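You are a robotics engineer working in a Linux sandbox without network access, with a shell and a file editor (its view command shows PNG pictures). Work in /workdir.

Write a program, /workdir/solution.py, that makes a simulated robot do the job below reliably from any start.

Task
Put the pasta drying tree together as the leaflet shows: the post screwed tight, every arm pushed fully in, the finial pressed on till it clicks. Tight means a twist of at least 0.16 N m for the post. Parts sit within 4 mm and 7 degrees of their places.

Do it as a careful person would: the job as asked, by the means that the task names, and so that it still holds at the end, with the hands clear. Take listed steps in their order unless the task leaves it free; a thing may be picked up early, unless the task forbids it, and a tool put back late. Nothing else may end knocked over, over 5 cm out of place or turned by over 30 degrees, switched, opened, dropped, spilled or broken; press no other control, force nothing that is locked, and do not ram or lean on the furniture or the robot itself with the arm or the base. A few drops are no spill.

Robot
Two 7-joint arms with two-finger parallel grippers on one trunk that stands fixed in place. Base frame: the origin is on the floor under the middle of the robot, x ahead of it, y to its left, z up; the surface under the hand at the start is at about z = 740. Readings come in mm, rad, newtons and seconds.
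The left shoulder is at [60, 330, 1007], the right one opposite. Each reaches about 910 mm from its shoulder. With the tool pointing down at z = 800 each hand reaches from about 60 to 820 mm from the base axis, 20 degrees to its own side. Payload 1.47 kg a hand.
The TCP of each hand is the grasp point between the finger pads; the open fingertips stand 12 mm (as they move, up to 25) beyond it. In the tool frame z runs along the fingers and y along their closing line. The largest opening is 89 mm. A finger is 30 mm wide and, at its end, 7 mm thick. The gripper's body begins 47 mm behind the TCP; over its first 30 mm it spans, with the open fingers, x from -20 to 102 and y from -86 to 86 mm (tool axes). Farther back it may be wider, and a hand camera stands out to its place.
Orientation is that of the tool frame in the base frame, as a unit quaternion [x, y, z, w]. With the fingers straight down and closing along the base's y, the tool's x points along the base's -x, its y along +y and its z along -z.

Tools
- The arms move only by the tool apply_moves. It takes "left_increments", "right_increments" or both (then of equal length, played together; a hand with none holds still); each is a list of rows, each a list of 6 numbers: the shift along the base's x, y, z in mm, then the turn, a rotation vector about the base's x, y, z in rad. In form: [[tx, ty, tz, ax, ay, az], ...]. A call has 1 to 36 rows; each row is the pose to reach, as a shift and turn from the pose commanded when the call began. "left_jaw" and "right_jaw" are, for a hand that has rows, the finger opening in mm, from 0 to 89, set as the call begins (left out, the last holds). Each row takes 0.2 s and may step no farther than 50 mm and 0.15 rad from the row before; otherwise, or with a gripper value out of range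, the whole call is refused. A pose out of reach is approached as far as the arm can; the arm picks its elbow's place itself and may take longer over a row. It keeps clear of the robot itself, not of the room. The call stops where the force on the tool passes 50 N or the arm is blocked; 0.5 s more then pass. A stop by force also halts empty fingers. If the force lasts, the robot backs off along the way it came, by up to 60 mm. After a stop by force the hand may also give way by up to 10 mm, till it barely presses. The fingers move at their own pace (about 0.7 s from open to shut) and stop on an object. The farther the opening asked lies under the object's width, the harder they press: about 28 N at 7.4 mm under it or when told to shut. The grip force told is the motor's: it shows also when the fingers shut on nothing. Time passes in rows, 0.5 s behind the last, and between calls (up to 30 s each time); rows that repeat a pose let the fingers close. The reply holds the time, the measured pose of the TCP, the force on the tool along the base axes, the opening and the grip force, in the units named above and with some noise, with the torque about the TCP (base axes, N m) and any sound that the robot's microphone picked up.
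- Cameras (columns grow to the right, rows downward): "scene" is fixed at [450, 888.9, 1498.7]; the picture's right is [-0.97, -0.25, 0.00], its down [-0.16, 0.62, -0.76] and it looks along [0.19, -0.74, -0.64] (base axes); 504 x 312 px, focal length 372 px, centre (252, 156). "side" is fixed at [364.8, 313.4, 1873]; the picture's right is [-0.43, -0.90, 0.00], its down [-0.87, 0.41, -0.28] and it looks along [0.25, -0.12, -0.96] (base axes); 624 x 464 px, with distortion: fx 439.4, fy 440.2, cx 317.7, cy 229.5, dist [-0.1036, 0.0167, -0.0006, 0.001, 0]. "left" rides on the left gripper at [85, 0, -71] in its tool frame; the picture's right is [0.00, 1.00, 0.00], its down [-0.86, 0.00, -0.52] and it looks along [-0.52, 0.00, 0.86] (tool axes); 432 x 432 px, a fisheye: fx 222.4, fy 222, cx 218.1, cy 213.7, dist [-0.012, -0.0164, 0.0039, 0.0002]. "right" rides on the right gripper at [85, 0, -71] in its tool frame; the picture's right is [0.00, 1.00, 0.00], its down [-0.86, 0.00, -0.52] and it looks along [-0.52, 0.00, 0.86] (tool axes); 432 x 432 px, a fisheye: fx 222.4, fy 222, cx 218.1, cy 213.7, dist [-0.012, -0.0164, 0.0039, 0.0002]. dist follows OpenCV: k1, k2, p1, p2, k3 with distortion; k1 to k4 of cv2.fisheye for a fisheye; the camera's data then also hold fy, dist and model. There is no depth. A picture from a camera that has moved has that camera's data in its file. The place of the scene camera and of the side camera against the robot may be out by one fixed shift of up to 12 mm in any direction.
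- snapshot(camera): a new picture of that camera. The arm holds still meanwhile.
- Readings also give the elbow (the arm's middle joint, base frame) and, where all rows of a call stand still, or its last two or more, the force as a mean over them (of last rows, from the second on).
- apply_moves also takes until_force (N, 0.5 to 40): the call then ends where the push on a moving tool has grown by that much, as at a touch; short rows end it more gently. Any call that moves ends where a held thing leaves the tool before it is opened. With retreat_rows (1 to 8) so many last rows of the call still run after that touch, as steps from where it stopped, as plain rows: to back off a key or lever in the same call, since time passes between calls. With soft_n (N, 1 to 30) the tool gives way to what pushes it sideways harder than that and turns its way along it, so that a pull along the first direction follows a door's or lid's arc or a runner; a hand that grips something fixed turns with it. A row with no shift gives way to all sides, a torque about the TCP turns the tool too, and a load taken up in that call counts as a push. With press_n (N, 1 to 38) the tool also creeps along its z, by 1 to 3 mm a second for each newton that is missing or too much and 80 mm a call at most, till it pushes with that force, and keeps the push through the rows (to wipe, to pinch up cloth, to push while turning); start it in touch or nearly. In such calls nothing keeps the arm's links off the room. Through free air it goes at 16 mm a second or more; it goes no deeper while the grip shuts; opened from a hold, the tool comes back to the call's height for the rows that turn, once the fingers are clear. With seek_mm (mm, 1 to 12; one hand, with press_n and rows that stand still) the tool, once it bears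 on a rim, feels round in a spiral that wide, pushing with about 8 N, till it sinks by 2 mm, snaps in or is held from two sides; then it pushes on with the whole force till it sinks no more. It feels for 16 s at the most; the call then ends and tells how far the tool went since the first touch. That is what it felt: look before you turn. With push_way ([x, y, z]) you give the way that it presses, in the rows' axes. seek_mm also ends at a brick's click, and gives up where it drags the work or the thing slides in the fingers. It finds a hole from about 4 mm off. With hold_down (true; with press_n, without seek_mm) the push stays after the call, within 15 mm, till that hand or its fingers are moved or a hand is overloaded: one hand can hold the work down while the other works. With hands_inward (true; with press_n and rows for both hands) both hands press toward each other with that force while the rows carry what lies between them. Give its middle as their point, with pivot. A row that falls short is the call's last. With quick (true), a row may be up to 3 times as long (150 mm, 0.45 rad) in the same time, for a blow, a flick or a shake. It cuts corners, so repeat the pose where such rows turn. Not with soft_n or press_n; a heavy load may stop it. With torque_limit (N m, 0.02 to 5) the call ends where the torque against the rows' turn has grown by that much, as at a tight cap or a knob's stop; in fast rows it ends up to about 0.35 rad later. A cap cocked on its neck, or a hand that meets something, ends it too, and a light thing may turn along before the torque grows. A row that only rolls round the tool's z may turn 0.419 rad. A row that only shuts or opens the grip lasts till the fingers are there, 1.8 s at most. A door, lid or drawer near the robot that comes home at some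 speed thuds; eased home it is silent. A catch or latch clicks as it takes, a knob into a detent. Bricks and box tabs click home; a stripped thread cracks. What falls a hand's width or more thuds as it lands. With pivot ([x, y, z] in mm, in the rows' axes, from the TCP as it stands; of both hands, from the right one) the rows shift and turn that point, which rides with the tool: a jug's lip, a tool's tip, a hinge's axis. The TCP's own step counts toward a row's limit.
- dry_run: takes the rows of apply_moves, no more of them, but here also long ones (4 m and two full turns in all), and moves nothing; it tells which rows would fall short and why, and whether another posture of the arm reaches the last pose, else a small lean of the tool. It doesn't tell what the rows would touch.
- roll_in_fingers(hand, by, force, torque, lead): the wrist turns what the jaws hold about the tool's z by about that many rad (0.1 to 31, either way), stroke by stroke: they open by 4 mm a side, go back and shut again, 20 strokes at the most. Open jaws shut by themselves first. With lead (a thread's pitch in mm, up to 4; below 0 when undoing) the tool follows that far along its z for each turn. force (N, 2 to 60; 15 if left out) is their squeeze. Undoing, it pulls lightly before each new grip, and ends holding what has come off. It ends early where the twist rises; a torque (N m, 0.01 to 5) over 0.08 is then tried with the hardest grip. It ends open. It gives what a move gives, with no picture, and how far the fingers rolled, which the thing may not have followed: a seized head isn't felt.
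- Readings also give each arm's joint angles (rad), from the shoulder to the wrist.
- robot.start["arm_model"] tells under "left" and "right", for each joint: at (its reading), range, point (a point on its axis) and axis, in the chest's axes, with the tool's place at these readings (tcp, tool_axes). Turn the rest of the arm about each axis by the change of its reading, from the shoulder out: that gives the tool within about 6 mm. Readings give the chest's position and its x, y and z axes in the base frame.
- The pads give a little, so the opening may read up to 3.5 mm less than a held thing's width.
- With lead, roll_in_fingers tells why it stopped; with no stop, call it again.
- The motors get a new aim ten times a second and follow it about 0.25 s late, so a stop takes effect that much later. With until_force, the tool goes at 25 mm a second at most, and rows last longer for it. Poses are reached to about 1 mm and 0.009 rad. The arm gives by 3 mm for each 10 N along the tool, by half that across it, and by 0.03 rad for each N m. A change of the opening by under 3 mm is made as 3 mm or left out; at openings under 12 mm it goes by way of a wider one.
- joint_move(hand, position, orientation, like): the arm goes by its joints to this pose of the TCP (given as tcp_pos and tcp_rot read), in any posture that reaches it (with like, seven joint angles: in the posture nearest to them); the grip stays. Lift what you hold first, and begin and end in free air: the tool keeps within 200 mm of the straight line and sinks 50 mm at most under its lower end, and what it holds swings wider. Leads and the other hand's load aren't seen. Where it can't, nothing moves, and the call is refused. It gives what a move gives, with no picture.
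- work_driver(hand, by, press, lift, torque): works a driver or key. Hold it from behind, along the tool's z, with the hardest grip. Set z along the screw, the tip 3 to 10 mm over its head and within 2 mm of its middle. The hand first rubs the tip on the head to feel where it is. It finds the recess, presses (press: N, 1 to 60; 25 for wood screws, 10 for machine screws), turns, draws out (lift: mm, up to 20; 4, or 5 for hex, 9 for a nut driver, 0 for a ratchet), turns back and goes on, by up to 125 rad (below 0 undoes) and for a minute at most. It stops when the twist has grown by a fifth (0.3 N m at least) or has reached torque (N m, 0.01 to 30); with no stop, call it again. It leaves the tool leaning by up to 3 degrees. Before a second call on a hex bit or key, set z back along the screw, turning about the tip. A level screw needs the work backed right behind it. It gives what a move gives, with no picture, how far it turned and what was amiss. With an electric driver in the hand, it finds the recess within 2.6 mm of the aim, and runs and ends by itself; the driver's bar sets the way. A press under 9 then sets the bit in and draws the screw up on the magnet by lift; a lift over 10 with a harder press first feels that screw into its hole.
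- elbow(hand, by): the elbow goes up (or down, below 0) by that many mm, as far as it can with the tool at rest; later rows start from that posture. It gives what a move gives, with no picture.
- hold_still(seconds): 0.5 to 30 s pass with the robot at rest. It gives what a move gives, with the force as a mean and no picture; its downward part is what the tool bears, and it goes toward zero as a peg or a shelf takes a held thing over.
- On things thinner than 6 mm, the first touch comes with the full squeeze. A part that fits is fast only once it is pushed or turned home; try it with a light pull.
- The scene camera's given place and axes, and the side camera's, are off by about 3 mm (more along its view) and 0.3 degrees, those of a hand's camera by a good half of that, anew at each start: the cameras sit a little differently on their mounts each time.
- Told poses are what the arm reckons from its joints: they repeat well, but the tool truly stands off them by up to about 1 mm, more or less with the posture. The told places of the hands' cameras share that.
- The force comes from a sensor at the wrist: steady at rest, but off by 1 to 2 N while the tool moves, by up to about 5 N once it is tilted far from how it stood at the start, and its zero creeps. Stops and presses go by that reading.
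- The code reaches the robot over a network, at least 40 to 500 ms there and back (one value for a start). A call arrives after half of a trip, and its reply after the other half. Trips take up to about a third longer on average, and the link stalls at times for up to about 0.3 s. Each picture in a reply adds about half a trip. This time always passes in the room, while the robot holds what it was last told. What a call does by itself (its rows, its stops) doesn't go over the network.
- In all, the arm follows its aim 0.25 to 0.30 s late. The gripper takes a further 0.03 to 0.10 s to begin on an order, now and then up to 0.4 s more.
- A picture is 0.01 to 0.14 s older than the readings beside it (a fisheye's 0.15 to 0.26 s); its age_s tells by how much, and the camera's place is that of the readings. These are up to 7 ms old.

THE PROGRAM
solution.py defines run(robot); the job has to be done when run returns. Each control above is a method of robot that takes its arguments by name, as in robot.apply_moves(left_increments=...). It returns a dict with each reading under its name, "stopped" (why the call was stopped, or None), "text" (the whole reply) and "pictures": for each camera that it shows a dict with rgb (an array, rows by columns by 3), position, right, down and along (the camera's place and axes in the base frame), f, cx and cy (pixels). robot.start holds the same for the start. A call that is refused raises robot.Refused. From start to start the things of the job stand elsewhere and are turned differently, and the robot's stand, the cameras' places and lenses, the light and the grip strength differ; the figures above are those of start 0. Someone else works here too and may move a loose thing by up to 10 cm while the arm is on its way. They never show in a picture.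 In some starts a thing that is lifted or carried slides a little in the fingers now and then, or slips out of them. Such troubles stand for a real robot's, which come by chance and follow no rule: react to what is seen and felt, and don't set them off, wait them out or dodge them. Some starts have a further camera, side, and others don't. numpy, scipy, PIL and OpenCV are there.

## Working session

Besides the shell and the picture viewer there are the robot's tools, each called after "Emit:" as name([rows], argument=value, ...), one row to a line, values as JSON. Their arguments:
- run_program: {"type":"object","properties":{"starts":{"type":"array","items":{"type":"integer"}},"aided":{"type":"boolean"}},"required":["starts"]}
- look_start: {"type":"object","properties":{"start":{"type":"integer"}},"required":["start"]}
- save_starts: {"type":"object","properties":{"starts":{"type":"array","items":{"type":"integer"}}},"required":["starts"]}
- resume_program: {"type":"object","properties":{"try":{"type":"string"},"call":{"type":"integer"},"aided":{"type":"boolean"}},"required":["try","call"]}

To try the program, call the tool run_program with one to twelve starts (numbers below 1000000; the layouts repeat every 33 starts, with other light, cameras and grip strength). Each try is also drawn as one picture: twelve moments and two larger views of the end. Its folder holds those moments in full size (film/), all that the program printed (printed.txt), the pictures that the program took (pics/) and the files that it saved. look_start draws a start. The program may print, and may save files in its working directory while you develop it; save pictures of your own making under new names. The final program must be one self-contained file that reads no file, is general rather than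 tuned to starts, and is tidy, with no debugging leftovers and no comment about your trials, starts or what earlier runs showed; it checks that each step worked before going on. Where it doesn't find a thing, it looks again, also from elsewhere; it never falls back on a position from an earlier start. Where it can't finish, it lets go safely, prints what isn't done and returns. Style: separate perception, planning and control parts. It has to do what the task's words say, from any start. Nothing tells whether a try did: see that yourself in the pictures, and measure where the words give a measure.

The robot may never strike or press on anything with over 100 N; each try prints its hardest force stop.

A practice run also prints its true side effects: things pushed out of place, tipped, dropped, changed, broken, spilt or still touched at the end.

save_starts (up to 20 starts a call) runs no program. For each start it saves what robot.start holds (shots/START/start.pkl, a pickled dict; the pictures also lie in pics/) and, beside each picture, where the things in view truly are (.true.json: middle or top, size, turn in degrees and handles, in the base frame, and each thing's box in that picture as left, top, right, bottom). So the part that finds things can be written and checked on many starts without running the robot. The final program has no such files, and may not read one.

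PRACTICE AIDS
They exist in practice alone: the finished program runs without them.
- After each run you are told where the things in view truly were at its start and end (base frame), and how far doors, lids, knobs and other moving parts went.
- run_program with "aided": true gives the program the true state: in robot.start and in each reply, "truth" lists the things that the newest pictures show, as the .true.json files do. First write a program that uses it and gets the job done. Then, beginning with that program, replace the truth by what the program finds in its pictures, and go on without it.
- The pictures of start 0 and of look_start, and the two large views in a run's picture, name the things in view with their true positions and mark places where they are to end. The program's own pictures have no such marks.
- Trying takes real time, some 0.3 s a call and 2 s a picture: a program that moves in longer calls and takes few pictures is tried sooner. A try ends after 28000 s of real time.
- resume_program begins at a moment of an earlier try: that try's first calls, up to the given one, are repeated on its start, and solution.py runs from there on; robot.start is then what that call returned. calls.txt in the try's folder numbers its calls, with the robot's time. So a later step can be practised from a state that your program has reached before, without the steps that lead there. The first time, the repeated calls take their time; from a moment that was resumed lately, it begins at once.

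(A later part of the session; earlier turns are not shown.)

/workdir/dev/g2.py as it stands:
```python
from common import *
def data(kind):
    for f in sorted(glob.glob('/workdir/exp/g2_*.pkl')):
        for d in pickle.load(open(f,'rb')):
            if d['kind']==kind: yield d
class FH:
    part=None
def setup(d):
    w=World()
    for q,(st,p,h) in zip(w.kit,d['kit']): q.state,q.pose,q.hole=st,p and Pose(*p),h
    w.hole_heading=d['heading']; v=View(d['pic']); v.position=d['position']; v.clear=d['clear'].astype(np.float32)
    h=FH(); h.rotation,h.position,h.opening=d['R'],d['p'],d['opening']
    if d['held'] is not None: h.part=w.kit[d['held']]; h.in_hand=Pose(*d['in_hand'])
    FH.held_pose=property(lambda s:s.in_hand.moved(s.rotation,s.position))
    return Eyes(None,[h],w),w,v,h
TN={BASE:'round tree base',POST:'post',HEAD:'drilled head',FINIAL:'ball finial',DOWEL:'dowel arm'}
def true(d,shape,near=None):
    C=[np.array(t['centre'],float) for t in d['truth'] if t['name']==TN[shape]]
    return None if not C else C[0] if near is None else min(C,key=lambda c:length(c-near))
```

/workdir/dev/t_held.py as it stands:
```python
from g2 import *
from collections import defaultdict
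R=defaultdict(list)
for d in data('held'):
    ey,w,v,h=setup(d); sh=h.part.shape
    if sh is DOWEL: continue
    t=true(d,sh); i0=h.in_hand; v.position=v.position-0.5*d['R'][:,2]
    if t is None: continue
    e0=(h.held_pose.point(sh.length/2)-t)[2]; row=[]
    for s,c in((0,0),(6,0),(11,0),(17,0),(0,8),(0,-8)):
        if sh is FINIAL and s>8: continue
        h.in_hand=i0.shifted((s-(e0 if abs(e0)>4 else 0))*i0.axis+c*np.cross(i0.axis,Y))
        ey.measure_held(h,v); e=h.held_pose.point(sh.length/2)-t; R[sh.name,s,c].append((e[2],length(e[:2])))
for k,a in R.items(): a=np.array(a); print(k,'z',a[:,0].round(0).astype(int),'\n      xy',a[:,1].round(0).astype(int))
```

```bash
cd /workdir; sed -n 1,380p src/b_perception.py
```

```text
# =============================================================================
# Perception
# =============================================================================

class View:
    """One picture: its projection, its colour classes, and what is hidden in it."""

    def __init__(self, picture, mount_error=0.0):
        left, _, right = np.linalg.svd(np.array([picture[key] for key in ("right", "down", "along")], float))
        self.axes = left @ right
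        self.position = np.array(picture["position"], float) + mount_error
        self.focal = np.array([picture["f"], picture.get("fy", picture["f"])])
        self.centre = np.array([picture["cx"], picture["cy"]]) - 0.5
        self.fisheye = picture.get("model") == "fisheye"
        self.dist = np.array(picture.get("dist", np.zeros(5)), float)
        rgb = picture["rgb"].astype(np.float32) + 2
        self.clear = np.ones(rgb.shape[:2], np.float32)
        if self.fisheye:
            rows, columns = np.indices(self.clear.shape)
            self.clear[np.hypot(columns - self.centre[0], rows - self.centre[1]) > 1.1 * self.focal[0]] = 0
        self.maps = self.colour_maps(rgb)

    @staticmethod
    def colour_maps(rgb):
        """Colour measures relative to the table, which is the greenest large thing in view."""
        smooth = cv2.GaussianBlur(rgb, (0, 0), 0.7)
        tint = np.log(smooth[..., ::2] / smooth[..., 1:2])
        lit = (smooth[..., 1] > 35) & (smooth.max(-1) < 250)
        tints, greens = tint[lit][::5], smooth[lit][::5, 1]
        like = tints.sum(1) <= np.percentile(tints.sum(1), 15)
        for _ in range(4):
            table = np.median(tints[like], 0)
            distance = length(tints - table)
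            like = distance <= max(0.08, distance.min())
        table_green = np.median(greens[like])
        red, blue = np.moveaxis(tint - table, -1, 0)
        light = np.log(smooth[..., 1] / table_green)
        warm = red - blue
        dark = ramp(warm, 0.4, 0.6) * ramp(light, -0.3, -0.6) * ramp(red, 0.25, 0.4)
        ground = ramp(warm, 0.28, 0.14) * ramp(red, 0.13, 0.07)
        maps = {
            "pale": ramp(warm, 0.14, 0.28) * ramp(red, 0.07, 0.15) * ramp(light, -1.3, -0.9) * (1 - dark),
            "dark": dark,
            "around pale": ground,
            "around dark": 1 - dark,
            "table": ground * ramp(blue, 0.16, 0.09),
            "white": ramp(light, 0.15, 0.35) * ramp(warm, 0.2, 0.1) * ramp(red, 0.02, 0.08),
            "pale edge": (rgb[..., 0] - rgb[..., 2] * np.exp(table[0] - table[1])) / table_green,
            "dark edge": (rgb[..., 0] * np.exp(-table[0]) - 1.8 * rgb[..., 1]) / table_green,
            "gloom": -rgb.mean(-1) / table_green,
            "shade": -np.log(rgb.mean(-1) + 4),
        }
        return {name: image.astype(np.float32) for name, image in maps.items()}

    def project(self, points):
        x, y, z = np.moveaxis((points - self.position) @ self.axes.T, -1, 0)
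        k = self.dist
        if self.fisheye:
            off = np.hypot(x, y) + 1e-9
            angle = np.minimum(np.arctan2(off, z), 1.5)
            a2 = angle * angle
            scale = angle * (1 + a2 * (k[0] + a2 * (k[1] + a2 * (k[2] + a2 * k[3])))) / off
            x, y = x * scale, y * scale
        else:
            x, y = x / np.maximum(z, 1), y / np.maximum(z, 1)
            r2 = np.minimum(x * x + y * y, 1.5)
            scale = 1 + r2 * (k[0] + r2 * (k[1] + r2 * k[4]))
            x, y = (x * scale + 2 * k[2] * x * y + k[3] * (r2 + 2 * x * x),
                    y * scale + 2 * k[3] * x * y + k[2] * (r2 + 2 * y * y))
        return np.stack([x, y], -1) * self.focal + self.centre

    def read(self, name, pixels):
        """A colour measure at these pixels, and whether each of them is in sight."""
        flat = pixels.reshape(-1, 2).astype(np.float32)
        grid = np.resize(flat, (len(flat) // 1024 + 1, 1024, 2))
        value, clear = (cv2.remap(image, grid, None, cv2.INTER_LINEAR).ravel()[:len(flat)]
                        for image in (self.maps[name], self.clear))
        return value.reshape(pixels.shape[:-1]), clear.reshape(pixels.shape[:-1]) > 0.99

    def pixel_size(self, points):
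        return length(points - self.position) / self.focal[0]

    def hide_balls(self, balls):
        distances = length(balls[:, :3] - self.position)
        ahead = (balls[:, :3] - self.position) @ self.axes[2] > 0
        for ball, distance in zip(balls[ahead], distances[ahead]):
            if distance > ball[3]:
                radius = self.focal[0] * np.arcsin(ball[3] / distance) + 2
                cv2.circle(self.clear, tuple(int(v) for v in self.project(ball[:3])), int(radius), 0, -1)

    def masked(self, layers):
        """The same view with more of it hidden. layers: (convex piece, whether to hide it), from back to front."""
        clear = np.ones_like(self.clear)
        for cloud, hide in layers:
            if ((cloud - self.position) @ self.axes[2]).max() > 0:
                loop = np.round(self.project(self.outline(cloud))).astype(np.int32)
                cv2.fillPoly(clear, [loop], float(not hide))
                if hide:
                    cv2.polylines(clear, [loop], True, 0, 2)
        view = copy.copy(self)
        view.clear = self.clear * clear
        return view

    def outline(self, cloud):
        """Points on the contour of a convex piece, in order and about three pixels apart."""
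        rays = unit(cloud - self.position)
        middle = unit(rays.mean(0))
        local = rays @ frame(middle, self.axes[1])
        flat = local[:, :2] / np.maximum(local[:, 2:], 0.05)
        hull = cv2.convexHull(flat.astype(np.float32), returnPoints=False)[:, 0]
        hull = np.append(hull, hull[0])
        run = np.append(0, np.cumsum(length(np.diff(rays[hull], axis=0)))) * self.focal[0]
        stops = np.linspace(0, run[-1], max(24, int(run[-1] / 3)), endpoint=False)
        return np.column_stack([np.interp(stops, run, column) for column in cloud[hull].T])

    def normals(self, loop):
        """The pixels of a closed contour and its outward normals in the picture."""
        pixels = self.project(loop)
        along = unit(np.roll(pixels, -1, 0) - np.roll(pixels, 1, 0))
        normals = along[:, ::-1] * (1, -1)
        return pixels, normals * np.sign(np.sum(normals * (pixels - pixels.mean(0))))

    def contour(self, clouds):
        """Points and normals of the common contour of several convex pieces."""
        loops = [self.outline(cloud) for cloud in clouds]
        polygons = [self.project(loop).astype(np.float32) for loop in loops]
        points, normals = [], []
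        for index, loop in enumerate(loops):
            pixels, outward = self.normals(loop)
            free = [all(cv2.pointPolygonTest(polygon, tuple(pixel), False) < 0
                        for other, polygon in enumerate(polygons) if other != index)
                    for pixel in pixels + 1.5 * outward]
            points.append(loop[free])
            normals.append(outward[free])
        return np.vstack(points), np.vstack(normals)

    def edges(self, name, points, normals, reach, least):
        """How far along each normal a measure drops; whether it does; whether that is in sight."""
        steps = np.arange(-reach - 2.5, reach + 2.6, 0.5)
        pixels = self.project(points)
        along = normals[:, None, ::-1] * (1, -1)
        line = pixels[:, None] + steps[:, None] * normals[:, None]
        value, clear = self.read(name, np.stack([line - along, line, line + along]))
        value, clear = value.mean(0), clear.all(0)
        drop = value[:, 3:-7] - value[:, 7:-3]
        usable = clear[:, :-10] & clear[:, 5:-5] & clear[:, 10:]
        best = np.argmax(drop * usable * np.exp(-0.5 * (steps[5:-5] / reach) ** 2), 1)
        rows = np.arange(len(points))
        window = best[:, None] + np.arange(11)
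        slope = np.maximum(-np.diff(value[rows[:, None], window]), 0) ** 2 + 1e-12
        offsets = (slope * (steps[window[:, 1:]] - 0.25)).sum(1) / slope.sum(1)
        in_sight = usable[:, usable.shape[1] // 2]
        return offsets, in_sight & usable[rows, best] & (drop[rows, best] > least), in_sight


def freedom(shifts=(), turns=()):
    """The ways in which a fit may move a thing: vectors as long as the spread expected."""
    return np.array([np.append(v, np.zeros(3)) for v in shifts] + [np.append(np.zeros(3), v) for v in turns])


def align(views, contour, pivot, ways, measure, least=0.06, reaches=(7, 4, 2.5, 2.5), swell=0.7):
    """Move a contour onto the edges in the views; blur may swell or shrink it by some pixels.

    contour(view, rotation, shift) gives its points and normals after a rigid move.
    Returns the move, and the share of the contour in sight that then lies on edges.
    """
    amounts = np.zeros(len(ways) + 1)

    def move():
        step = amounts[:-1] @ ways
        rotation = turn(step[3:])
        return rotation, pivot + step[:3] - rotation @ pivot

    for reach in reaches:
        slopes, errors, in_sight = [], [], 0
        for view in views:
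            points, normals = contour(view, *move())
            offsets, found, seen = view.edges(measure, points, normals, reach, least)
            in_sight += seen.sum()
            points, normals = points[found], normals[found]
            drift = ways[:, None, :3] + np.cross(ways[:, None, 3:], points - pivot)
            flow = (view.project(points + 1e-3 * drift) - view.project(points)) / 1e-3
            slopes.append(np.column_stack([(flow * normals).sum(-1).T, np.full(len(points), swell)]))
            errors.append(offsets[found] - swell * amounts[-1])
        slopes, errors = np.vstack(slopes), np.concatenate(errors)
        step = np.zeros(len(amounts))
        for scale in np.geomspace(reach, max(0.5, reach / 6), 8):
            weights = 0.5 / (1 + ((errors - slopes @ step) / scale) ** 2) ** 2
            step = np.linalg.solve(slopes.T * weights @ slopes + np.eye(len(amounts)),
                                   slopes.T * weights @ errors - amounts)
        amounts += step
    agreeing = (np.abs(errors - slopes @ step) < 1.2).sum()
    return *move(), agreeing / in_sight if agreeing >= 10 else 0.0


def fit_part(views, shape, pose, ways, pivot=None, span=(-np.inf, np.inf)):
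    """A part's pose refined on its outline within a span of its length, and the share that bears it out."""
    def contour(view, *move):
        moved = pose.moved(*move)
        points, normals = view.contour(shape.clouds(moved))
        along = (points - moved.foot) @ moved.axis
        within = (along > span[0]) & (along < span[1])
        return points[within], normals[within]

    pivot = pose.point(shape.length / 2) if pivot is None else pivot
    reach = np.clip(7 / min(view.pixel_size(pivot) for view in views), 7, 14)
    rotation, shift, share = align(views, contour, pivot, ways, shape.colour + " edge",
                                   reaches=(reach, 0.6 * reach, 3.5, 2.5, 2.5))
    return pose.moved(rotation, shift), share


def right_way_round(views, shape, pose):
    """How clearly a lying part's pin shows at its top and not at its foot, from -1 to 1."""
    if pose.upright or shape.body == shape.length:
        return 0.0
    out = np.linspace(3, shape.length - shape.body - 2, 6)
    points, votes = pose.point(np.array([shape.body + out, -out])), []
    for view in views:
        view = view.masked((cloud, True) for cloud in shape.clouds(pose)[:-1])
        colour, seen = view.read(shape.colour, view.project(points))
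        votes.append(((2 * colour - 1) * seen).sum(1) / (seen.sum(1) + 0.5) @ (0.5, -0.5))
    return np.mean(votes)


def fit_resting(views, shape, pose):
    """Refine a part that keeps its height and its slope, trying it turned round too; gives a score of up to 2."""
    poses, fits = [pose], []
    if shape is FINIAL and not pose.upright:
        poses += [pose.turned(angle * UP, shape.length / 2) for angle in np.radians(np.arange(30, 360, 30))]
    elif shape is not DOWEL and not pose.upright:
        poses += [pose.reversed(span) for span in sorted({shape.body, shape.length})]
    for pose in poses:
        pose, share = fit_part(views, shape, pose, freedom([10 * X, 10 * Y], [] if pose.upright else [0.15 * UP]))
        fits.append((share + match(views, shape, pose.point(shape.length / 2)[None], pose.axis[None])[0], share, pose))
    return max(fits, key=lambda fit: fit[0] + 0.03 * (fit is fits[0]) + 0.2 * right_way_round(views, shape, fit[2]))


def fit_in_space(views, shape, pose):
    """Refine a part whose height and slope are in doubt from two views; gives the share that bears it out too."""
    fits, middle = [], pose.point(shape.length / 2)
    ray = middle - views[0].position
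    slopes = [] if pose.upright else [0.1 * UP, 0.12 * unit(np.cross(UP, pose.axis))]
    for height in TABLE + shape.radius + np.arange(0, 40, 7) if slopes else [middle[2]]:
        start = pose.shifted(ray * (height - middle[2]) / ray[2])
        fits.append(fit_part(views, shape, start, freedom(8 * np.eye(3), slopes)))
    pose, share = max(fits, key=lambda fit: fit[1])
    middle = pose.point(shape.length / 2)
    for height, lying in RESTING[shape]:
        off, slope = abs(middle[2] - height), abs(pose.axis[2])
        if lying != pose.upright and (off < 2.5 and slope < 0.04 if lying else off < 7):
            axis = level(heading_of(pose.axis)) if lying else UP
            pose = Pose(at_height(middle, height) - shape.length / 2 * axis, axis)
    return pose, share


def find_mount_error(pictures):
    """How far a hand's camera sits from its told place, in the tool frame, from the fingers' outline.

    pictures: (picture, tool rotation, tool position, opening) of an empty, wide open hand.
    """
    views, clouds = [], {}
    for picture, rotation, position, opening in pictures:
        view = View(picture)
        view.position, view.axes = rotation.T @ (view.position - position), view.axes @ rotation
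        tip, inner = fingertip(opening) - 0.5, opening / 2 + 0.35       # the edges are rounded
        corners = np.array(list(itertools.product((-FINGER_WIDTH / 2, FINGER_WIDTH / 2),
                                                  (inner, inner + FINGER_THICKNESS), (tip - 30, tip))))
        views.append(view)
        clouds[view] = [corners, corners * (1, -1, 1)]

    def contour(view, _, shift):
        points, normals = view.contour([cloud + shift for cloud in clouds[view]])
        keep = points[:, 2] - shift[2] > np.where(points[:, 0] - shift[0] < 0, -8, 6)
        return points[keep], normals[keep]

    _, shift, share = align(views, contour, np.zeros(3), freedom(3 * np.eye(3)), "gloom", 0.1,
                            reaches=(12, 8, 4, 2.5, 2.5), swell=0)
    return -shift, share


def match(views, shape, middles, axes):
    """How well the colours bear out a part at each of many poses: 1 at best."""
    slender = shape.length > 3 * shape.radius
    half = shape.length / 2
    stations = np.linspace(-half + 5, half - 5, 8) if slender else np.zeros(1)
    angles = np.linspace(0, np.pi, 5 if slender else 9)[1:-1]
    total, weight, most = 0.0, 1e-6, 0.0
    for view in views:
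        sight = unit(middles - view.position)
        across = unit(np.cross(axes, sight))
        ahead, cap = np.cross(sight, across), np.cross(axes, across)
        cap *= np.sign((cap * ahead).sum(-1, keepdims=True))
        rim, outward, depth = [], [], []
        for station, side in itertools.product(stations, (-1, 1)):
            radius = shape.radius_at(half + station)
            rim.append(middles + station * axes + side * radius * across)
            outward.append(side * across)
            depth.append(min(radius, 9))
        for angle, end in itertools.product(angles, (-1, 1)):
            radius = shape.radius_at(half + end * (half - 5))
            rim.append(middles + end * (half - 2) * axes
                       + radius * (np.cos(angle) * across + end * np.sin(angle) * cap))
            outward.append(np.cos(angle) * across + end * np.sin(angle) * ahead)
            depth.append(min(radius, 9))
        rim, outward = np.array(rim), np.array(outward)
        gap = 4 + 1.5 * view.pixel_size(middles)[:, None]
        inner, inner_seen = view.read(shape.colour, view.project(rim - np.array(depth)[:, None, None] * outward))
        outer, outer_seen = view.read("around " + shape.colour, view.project(rim + gap * outward))
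        score = ((inner * inner_seen).sum(0) / (inner_seen.sum(0) + 0.3)
                 * (outer * outer_seen).sum(0) / (outer_seen.sum(0) + 0.3))
        seen = (inner_seen & outer_seen).mean(0)
        total, weight, most = total + score * seen ** 2, weight + seen ** 2, np.maximum(most, seen)
    return total / weight * ramp(most, 0.2, 0.55)


def search(views, shape, spots, height, lying, count=1):
    """The best poses, with their scores, of a part whose middle is at this height over one of the spots."""
    middles = np.column_stack([spots, np.full(len(spots), height)])
    coloured = np.zeros(len(middles), bool)
    for view in views:
        value, seen = view.read(shape.colour, view.project(middles))
        coloured |= seen & (value > 0.5)
    headings = np.radians(np.arange(0, 180 if shape is DOWEL else 360, 6.0)) if lying else np.zeros(1)
    middles = middles[coloured]

    def scores(points, turns):
        return match(views, shape, points, level(turns) if lying else np.tile(UP, (len(points), 1)))

    found = []
    if len(middles):
        rough = np.array([scores(middles, np.full(len(middles), heading)) for heading in headings])
        best, best_heading = rough.max(0), headings[rough.argmax(0)]
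        nudges = np.array(list(itertools.product((-3, -1.5, 0, 1.5, 3), (-3, -1.5, 0, 1.5, 3), (0,),
                                                 (-0.06, -0.03, 0, 0.03, 0.06) if lying else (0,))))
        while len(found) < count + 2 and best.max() > 0.15:
            index = best.argmax()
            points, turns = middles[index] + nudges[:, :3], best_heading[index] + nudges[:, 3]
            fine = scores(points, turns)
            pick = np.argmax(fine - 0.002 * length(nudges))
            axis = level(turns[pick]) if lying else UP
            found.append((float(fine[pick]), Pose(points[pick] - shape.length / 2 * axis, axis)))
            offsets = middles - points[pick]
            along = np.clip(offsets @ axis, -shape.length / 2, shape.length / 2)
            best[length(offsets - along[:, None] * axis) < shape.radius + 8] = 0
    return sorted(found, key=lambda item: -item[0])[:count]


def grid(x_range, y_range, step):
    return np.stack(np.meshgrid(np.arange(*x_range, step), np.arange(*y_range, step), indexing="ij"), -1)


def spots_around(point, radius):
    return point[:2] + grid((-radius, radius + 1), (-radius, radius + 1), 5.0).reshape(-1, 2)


def find_parts(views, shape, spots, height, lying, count=1):
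    """Poses of a part, best first, with a score; its middle is at this height over one of the spots."""
    fits = [fit_resting(views, shape, pose)
            for score, pose in search(views, shape, spots, height, lying, count) if score > 0.4]
    return sorted([(score, pose) for score, share, pose in fits if share > 0.35], key=lambda item: -item[0])


def find_table_edges(views):
    """The table's front edge and the wall behind it, as x at y = 0, and their common slope dx/dy."""
    spots = grid((200, 1300), (-360, 361), 6.0)
    points = np.concatenate([spots, np.full(spots.shape[:2] + (1,), TABLE)], -1)
    votes = seen_by = 0
    for view in views:
        value, seen = view.read("table", view.project(points))
        votes, seen_by = votes + value * seen, seen_by + seen
    bare = cv2.blur((votes / np.maximum(seen_by, 1)).astype(np.float32), (1, 3)) > 0.45
    seen = cv2.erode((seen_by > 0).astype(np.uint8), np.ones((7, 1))) > 0
    rises = np.diff(bare.astype(int), axis=0) * seen[1:]
    edges = []
    for slope in np.linspace(-0.15, 0.15, 31):
        bins = np.round((spots[1:, :, 0] - 3 - slope * spots[1:, :, 1]) / 6).astype(int)
        counts = np.convolve(np.bincount(bins.ravel(), rises.ravel()), (0.7, 1, 0.7), "same")
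        xs = 6.0 * np.arange(len(counts))
        front, back = np.argmax(counts * (xs < 600)), np.argmax(-counts * (xs > 750))
        edges.append((counts[front] - counts[back], xs[front], xs[back], slope))
```

```bash
cd /workdir; sed -n 381,720p src/b_perception.py
```

```text
    return max(edges)[1:]


def find_leaflet(views):
    """The middle of the leaflet's lower front edge and the heading toward its back, or None."""
    spots = grid((550, 1000), (-600, 601), 6.0).reshape(-1, 2)
    middles = np.column_stack([spots, np.full(len(spots), TABLE)])
    half, lean = LEAFLET_WIDTH / 2, LEAFLET_LEAN / LEAFLET_HEIGHT
    across = np.linspace(-half + 12, half - 12, 13)
    sheet = np.array([(lean * z, y, z) for y in across for z in (10, 30)])
    before = np.array([(-12, y, 0) for y in across])
    beside = np.array([(lean * 8, y, 8) for y in (-half - 14, half + 14)])

    def whiteness(points):
        readings = [view.read("white", view.project(points)) for view in views]
        return sum(value * seen for value, seen in readings) / (sum(seen for _, seen in readings) + 0.05)

    middles = middles[(whiteness(middles + (5, 0, 10)) > 0.4) & (whiteness(middles - 15 * X) < 0.6)]
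    best = (0.3, None)
    for heading in np.radians(np.arange(-25, 25.1, 1.5)) if len(middles) else ():
        on, front, ends = (whiteness(middles[:, None] + probes @ turn(heading * UP).T).mean(1)
                           for probes in (sheet, before, beside))
        score = on * (1 - front) * (1 - 0.9 * ends)
        if score.max() > best[0]:
            best = (score.max(), (middles[score.argmax()], heading))
    return best[1]


def head_surface(pose, angles, heights):
    """Points on the upright head, and the surface's normals there."""
    normals = level(angles) @ turn_onto(UP, pose.axis).T
    return pose.point(heights) + HEAD.radius * normals, normals


def find_hole_pattern(view, pose):
    """The heading of the head's lowest hole, and how far it stands out from the other headings."""
    step = np.radians(2.5)
    angles, heights = np.meshgrid(np.arange(144) * step, np.arange(18.0, 160.0))
    points, normals = head_surface(pose, angles, heights)
    shade, seen = view.read("shade", view.project(points))
    seen &= (unit(view.position - points) * normals).sum(-1) > 0.25
    shade = np.ma.array(shade, mask=~seen)
    # The grain runs lengthwise, so each line of the surface is measured against its own trend.
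    shade -= np.ma.median(shade, 0)
    trend = np.ma.median(shade, 1)
    rows = ~np.ma.getmaskarray(trend)
    if rows.sum() < 30:
        return 0.0, 0.0
    shade -= np.polyval(np.polyfit(heights[rows, 0], trend[rows], 2), heights)
    marked = ramp(np.abs(shade.filled(0)), 0.1, 0.3) - 0.35 * seen
    mouths = np.zeros(angles.shape)
    for height, angle in zip(HOLE_HEIGHTS, HOLE_ANGLES):
        mouths += np.hypot(heights - height, HEAD.radius * wrap(angles - angle)) < HOLE_RADIUS
    scores = np.array([(marked * np.roll(mouths, index, 1)).sum() for index in range(144)])
    best = scores.argmax()
    others = scores[np.abs(wrap((np.arange(144) - best) * step)) > 0.5]
    return best * step, (scores[best] - max(others.max(), 0)) / (mouths.sum() / 8)


def fit_hole(view, pose, hole, heading):
    """A hole's heading, how much higher it looks than it should, and the share of its upper edge that shows."""
    around = np.linspace(0, 2 * np.pi, 48, endpoint=False)
    mouth, _ = head_surface(pose, heading + np.arcsin(HOLE_RADIUS * np.cos(around) / HEAD.radius),
                            HOLE_HEIGHTS[hole] + HOLE_RADIUS * np.sin(around))
    upper, pivot = np.sin(around) > 0.1, pose.point(HOLE_HEIGHTS[hole])

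    def fit(rise):
        def contour(view, rotation, shift):
            loop = mouth @ rotation.T + shift + rise * UP
            return loop[upper], view.normals(loop)[1][upper]

        rotation, shift, share = align([view], contour, pivot, freedom([2 * UP], [0.15 * pose.axis]),
                                       "shade", 0.08, swell=0.3)
        return heading + turn_vector(rotation) @ pose.axis, rise + (rotation @ pivot + shift - pivot)[2], share

    return max(map(fit, (0, 4, -3)), key=lambda found: found[2])


def find_arm_pattern(views, world):
    """The heading of the head's lowest hole from the arms fitted so far, and how well each arm shows."""
    headings = np.radians(np.arange(0, 360, 1.5))
    scores = []
    for arm in world.fitted_arms():
        outward = level(headings + HOLE_ANGLES[arm.hole])
        middles = world.on_axis(arm.pose.foot[2]) + (ARM_START + DOWEL.length / 2) * outward
        scores.append(match(views, DOWEL, middles, outward))
    best = np.argmax(np.mean(scores, 0) - 0.04 * np.abs(wrap(headings - world.hole_heading)))
    return headings[best], np.array(scores)[:, best]


class Eyes:
    """Takes pictures, and keeps what is known of the world true to them."""

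    def __init__(self, robot, hands, world):
        self.robot, self.hands, self.world = robot, hands, world

    def hand_view(self, hand, picture=None):
        view = View(picture or hand.picture(), hand.rotation @ hand.mount_error)
        own = np.vstack([finger_balls(hand.opening), BODY_BALLS])
        view.hide_balls(np.vstack([place_balls(own, hand.rotation, hand.position), hand.other.balls()]))
        return view

    def fixed_view(self, camera):
        view = View(self.robot.snapshot(camera=camera)["pictures"][camera])
        view.hide_balls(np.vstack([hand.balls() for hand in self.hands]))
        return view

    def apart(self, views, part):
        """The views with the known parts hidden that would be taken for this one or stand before it."""
        world = self.world
        for hand in self.hands:
            if hand.part:
                hand.part.pose = hand.held_pose

        def layers(view):
            before = part.pose is None
            for other in sorted(world.parts("loose", "fitted", "held"), key=lambda other: (
                    other.state == "held", other is not world.base,
                    -length((other.middle - view.position)[:2]).round(1), other.middle[2])):
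                in_the_way = before and other is not world.base
                hide = other is not part and (in_the_way or other.shape.colour == part.shape.colour)
                before |= other is part
                yield from ((cloud, hide) for cloud in other.clouds())

        return [view.masked(layers(view)) for view in views]

    def learn_room(self):
        """From the lookouts: how the hands' cameras sit, and where the table and the leaflet are."""
        start, views = self.robot.start, []
        for hand in self.hands:
            picture = hand.picture()
            shots = [(picture, hand.rotation, hand.position, hand.opening)]
            if hand.side in start["pictures"]:
                shots.append((start["pictures"][hand.side],
                              Rotation.from_quat(start[hand.side + "_tcp_rot"]).as_matrix(),
                              np.array(start[hand.side + "_tcp_pos"]), start[hand.side + "_gripper_width"]))
            error, share = find_mount_error(shots)
            if share > 0.3:
                hand.mount_error = error
            views.append(self.hand_view(hand, picture))
        self.world.front, self.world.wall, self.world.slope = find_table_edges(views)
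        self.world.leaflet = find_leaflet(views)
        return views

    def colours(self, views, part):
        """How much of a part's colour shows at those points of its axis that are in sight."""
        points = part.pose.point(np.linspace(0.1, 0.9, 12) * part.shape.length)
        readings = [view.read(part.shape.colour, view.project(points)) for view in self.apart(views, part)]
        return np.concatenate([colour[seen] for colour, seen in readings])

    def shows(self, view, part):
        """Whether enough of a part's outline is in sight to measure it."""
        view = self.apart([view], part)[0]
        return view.edges(part.shape.colour + " edge", *view.contour(part.clouds()), 7, 0)[2].mean() > 0.25

    def is_gone(self, views, part):
        colours = self.colours(views, part)
        return len(colours) > 3 and colours.mean() < 0.5

    def confirm(self, views):
        """Forget the places of parts that are seen not to be there."""
        world = self.world
        for part in world.parts("loose"):
            score = match(self.apart(views, part), part.shape, part.middle[None], part.pose.axis[None])[0]
            if part.doubted and part.astray:
                world.mirages.append((part.shape, part.middle))
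            if part.doubted or (score < 0.45 and self.is_gone(views, part)):
                part.pose, part.doubted = None, False
        head = world.head
        if head.astray and head in world.tree() and not world.fitted_arms() and self.is_gone(views, head):
            head.lose()
            world.turn_head(None)
        if world.base.pose is None:
            for part in world.parts("fitted"):
                part.pose = None

    def search(self, views):
        """Look for the parts whose places are not known; tells whether all are known then."""
        world = self.world
        spots = grid((250, 1200), (-640, 641), 5.0).reshape(-1, 2)
        spots = spots[world.inside_table(spots) > 0]
        if world.leaflet is not None:
            edge, heading = world.leaflet
            local = (spots - edge[:2]) @ turn(heading * UP)[:2, :2]
            spots = spots[(local[:, 0] < 0) | (np.abs(local[:, 1]) > LEAFLET_WIDTH / 2 + 40)]
        for shape in RESTING:
            lost = [part for part in world.kit if part.shape is shape and part.pose is None and part.state == "loose"]
            astray = any(part.astray for part in lost)
            for pose in self.sightings(self.apart(views, lost[0]), shape, spots, len(lost), astray) if lost else ():
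                if lost and self.is_vacant(shape, pose):
                    part = lost.pop()
                    part.astray = astray
                    self.note(part, pose)
        return all(part.pose is not None for part in world.kit)

    def sightings(self, views, shape, spots, count, astray):
        """Likely poses of parts of one shape, best first. Places that have misled before count for less."""
        world, found = self.world, []
        for rank, way in enumerate(RESTING[shape] if astray else RESTING[shape][:1]):
            if rank > 1 and shape is not DOWEL:
                if world.base.pose is None:
                    break
                spots = spots[length(spots - world.base.middle[:2]) < BASE.radius]
            for score, pose in find_parts(views, shape, spots, *way, count + astray):
                misled = sum(other is shape and length(middle - pose.point(shape.length / 2)) < 40
                             for other, middle in world.mirages)
                found.append((score - 0.05 * rank - 0.3 * misled, pose))
        return [pose for score, pose in sorted(found, key=lambda item: -item[0]) if score > 1.15]

    def is_vacant(self, shape, pose):
        middle = pose.point(shape.length / 2)
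        ball = np.append(middle, min(shape.radius, 12))
        return all(solid.gap(ball) > (-10 if other.shape is BASE else -4)
                   and (other.shape is not shape or length((other.middle - middle)[:2]) > 15)
                   for other in self.world.parts("loose", "fitted") for solid in other.solids(0))

    def note(self, part, pose):
        world = self.world
        part.pose = pose
        if part is world.base:
            world.place_tree(pose.foot)
        elif part.shape is DOWEL and not part.astray:
            world.slots = [slot for slot in world.slots
                           if length(slot.point(DOWEL.length / 2) - part.middle) > 20] + [pose]

    def find_near(self, view, part, radius):
        """Measure a loose part at or around its last place; tells whether it was found."""
        views, shape = self.apart([view], part), part.shape
        score, share, pose = fit_resting(views, shape, part.pose)
        if share < 0.85:
            found = find_parts(views, shape, spots_around(part.middle, radius), part.middle[2], not part.pose.upright)
            if found and found[0][0] > score + 0.05:
                score, pose = found[0]
            if score < 1.1 and share < 0.7:
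                return False
        self.note(part, pose.reversed(shape.length) if shape is DOWEL and pose.axis @ part.pose.axis < 0 else pose)
        return True

    def follow(self, view, part):
        """Measure a loose part from close by, and see whether others in view have been moved."""
        if self.shows(view, part) and not self.find_near(view, part, 20):
            part.doubted = True
            raise Setback(f"the {part.shape.name} is not where it was")
        for other in self.world.parts("loose"):
            if other is not part and other.shape is not DOWEL and length(other.middle - view.position) < 420:
                if self.is_gone([view], other):
                    self.find_near(view, other, 120)

    def triangulate(self, views, part):
        """Measure how a part has come to rest."""
        starts = [part.pose] if self.find_near(views[0], part, 35) else []
        views, shape = self.apart(views, part), part.shape
        for way in RESTING[shape][:2] if shape is not DOWEL else ():
            starts += [pose for _, pose in find_parts(views, shape, spots_around(part.middle, 45), *way)]
        fits = [fit_in_space(views, shape, start) for start in starts]
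        pose, share = max(fits, key=lambda fit: fit[1] + 0.03 * (fit is fits[0]), default=(None, 0.0))
        if share > 0.5:
            part.pose = pose

    def measure_slide(self, hand, view):
        """See whether a part that is held upright has slid down between the pads by more than a little."""
        before, start, fits = hand.in_hand, hand.held_pose, []
        for guess in (0, 6, 12, 18):
            hand.in_hand = before.shifted(-guess * before.axis)
            pose, share = fit_part(self.apart([view], hand.part), hand.part.shape, hand.held_pose,
                                   freedom([(4 if guess else 0.5) * start.axis, 0.5 * hand.rotation[:, 1]]))
            fits.append((share - 0.1 * (guess > 0), (start.foot - pose.foot) @ start.axis))
        share, slide = max(fits)
        hand.in_hand = before.shifted(-slide * before.axis) if share > 0.35 and slide > 3.5 else before

    def measure_held(self, hand, view, touched=False):
        """Measure how a part sits between the pads. A touch has told how far it has slid along its axis."""
        part, (x, y, z), axis = hand.part, hand.rotation.T, hand.held_pose.axis
        if part.shape is not DOWEL:
            self.measure_slide(hand, view)
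        # Of a slim part, one picture cannot tell a slide along its axis from a sag.
        across, pitch = (2.5, 0.04) if part.shape is not DOWEL else (1.0, 0.06) if touched else (0.3, 0.006)
        ways = freedom([(0.3 if touched else 2.5) * axis, 0.4 * y, across * np.cross(axis, y)],
                       [pitch * y, 0.005 * x, 0.005 * z])
        pose, share = fit_part(self.apart([view], part), part.shape, hand.held_pose, ways, hand.position,
                               (-1, 30 if part.shape is DOWEL else np.inf))
        if share > 0.5:
            hand.in_hand = pose.seen_from(hand.rotation, hand.position)

    def measure_head(self, view, ways, above=-1.0):
        """Measure where the fitted head stands, from its outline above this height."""
        head = self.world.head
        pose, share = fit_part(self.apart([view], head), HEAD, head.pose, freedom(ways), span=(above, np.inf))
        if share > 0.45:
            self.world.place_tree(pose.foot)
        elif self.is_gone([view], head):
            self.world.base.doubted = True
            raise Setback("the head is not where it was")

    def measure_holes(self, view):
        """Find which way the holes of the bare head face; tells whether that was clear."""
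        heading, margin = find_hole_pattern(self.apart([view], self.world.head)[0], self.world.head.pose)
        if margin > 0.4:
            self.world.turn_head(heading)
        return margin > 0.4

    def measure_hole(self, view, hole):
        """Measure which way a hole faces; returns how much higher it looks than it should."""
        world = self.world
        heading, rise, share = fit_hole(self.apart([view], world.head)[0], world.head.pose, hole,
                                        world.hole_heading + HOLE_ANGLES[hole])
        if share < 0.5:
            if not world.fitted_arms():
                world.turn_head(None)
            raise Setback("the next hole is not where it should be")
        world.turn_head(heading - HOLE_ANGLES[hole])
        return rise

    def measure_arms(self, views):
        """Find which way the fitted arms point."""
        heading, scores = find_arm_pattern(views, self.world)
        if scores.mean() > 0.2:
            self.world.turn_head(heading)

    def protrusion(self, views, arm):
        """Measure a fitted arm; returns how far it stands out more than it should, or None if it is not there."""
        ways = freedom([8 * arm.pose.axis, 0.5 * np.cross(UP, arm.pose.axis)], [0.04 * UP])
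        pose, share = fit_part(self.apart(views, arm), DOWEL, arm.pose, ways, arm.pose.foot, (HOLE_DEPTH, np.inf))
        if share < 0.4:
            return None if self.is_gone(views, arm) else 0.0
        protrusion = (pose.foot - arm.pose.foot) @ arm.pose.axis
        self.world.turn_head(heading_of(pose.axis) - HOLE_ANGLES[arm.hole])
        return protrusion
```

```bash
cd /workdir/dev; (OMP_NUM_THREADS=1 timeout 500 python3 t_held.py 2>&1 | tail -30)
```

```text
('post', 6, 0) z [ 0  0  0  0 -1 -1 -1  1  1  0  0  0  0  0  0 -1 -1 -1 -1 -2 -2 -1] 
      xy [0 1 2 1 1 1 1 2 1 1 1 1 2 1 1 0 0 0 0 1 1 0]
('post', 11, 0) z [ 0  0  0  0 -1 -1 -1  1  1  1  0  0  0  0  0 -1 -1 -1 -1 -2 -2 -1] 
      xy [0 1 2 1 1 1 1 2 1 1 1 1 2 1 1 0 0 0 0 1 1 0]
('post', 17, 0) z [ 0  0  0  0 -1 -1 -1  1  1  1  0  0  0  0  0 -1 -1 -1 -1 -2 -2 -1] 
      xy [0 1 2 1 1 1 1 2 1 1 1 1 2 1 1 0 0 0 0 1 1 0]
('post', 0, 8) z [ 0  1  1 -1  1  1  0  1  1  1  0  0  2  0  0 -1 -3 -3 -2 -3 -3  0] 
      xy [ 4  4  3  1  4  5  5  2  1  3  2  4 11  5  3  5  5  5  4  4  4  3]
('post', 0, -8) z [ 0  0  0  0 -1 -1 -2  0  2 -1  0 -1  0 -1  0 -2  1  1  1  0  0 -1] 
      xy [4 3 6 4 8 5 4 5 3 5 1 5 4 5 5 5 4 5 5 5 5 3]
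('head', 0, 0) z [-1 -1  0  0  0 -1  0 -1 -1 -1 -1 -2 -1 -1] 
      xy [2 1 0 1 1 1 1 1 1 1 0 0 0 0]
('head', 6, 0) z [ 0  0  0  0  0 -1  0 -2 -1 -1 -1 -2 -1 -1] 
      xy [2 1 1 1 1 1 1 1 1 1 0 0 0 0]
('head', 11, 0) z [ 0  0  0  0  0 -1 10 -2 -1 -1 -1 -2 -1 -1] 
      xy [2 1 0 1 1 1 2 1 1 1 0 0 0 0]
('head', 17, 0) z [ 0  0  0  0  0 -1  0 -1 -1 -1 -1 -2 -1 -1] 
      xy [2 1 0 1 1 1 1 1 1 1 0 0 0 0]
('head', 0, 8) z [ 2  1  3  0  2  0  3  0  2  1  1 -1  1  1] 
      xy [2 1 2 9 2 1 3 2 3 2 3 3 3 3]
('head', 0, -8) z [ -3 -13  -3  -3  -4  -2 -12 -14  -8  -4  -4 -15  -4  -5] 
      xy [1 4 5 3 5 1 7 2 4 4 4 4 4 4]
('finial', 0, 0) z [1 0 1 0 0 0 0 0 0 0 0 0 0] 
      xy [0 1 1 1 2 1 1 0 1 1 0 1 1]
('finial', 6, 0) z [ 1 -2  1 -3 -1 -1  0  4  0  0  0  1  6] 
      xy [0 0 1 1 2 1 1 0 1 1 0 1 1]
('finial', 0, 8) z [3 0 3 1 3 0 2 0 2 1 2 2 0] 
      xy [3 8 1 0 2 8 3 0 4 3 2 2 8]
('finial', 0, -8) z [ -4   0  -9  -1  -8 -12  -5   0  -3  -4  -9 -24   0] 
      xy [ 4  8  7  1 10  8  5  0  4  9  5  8  8]
```

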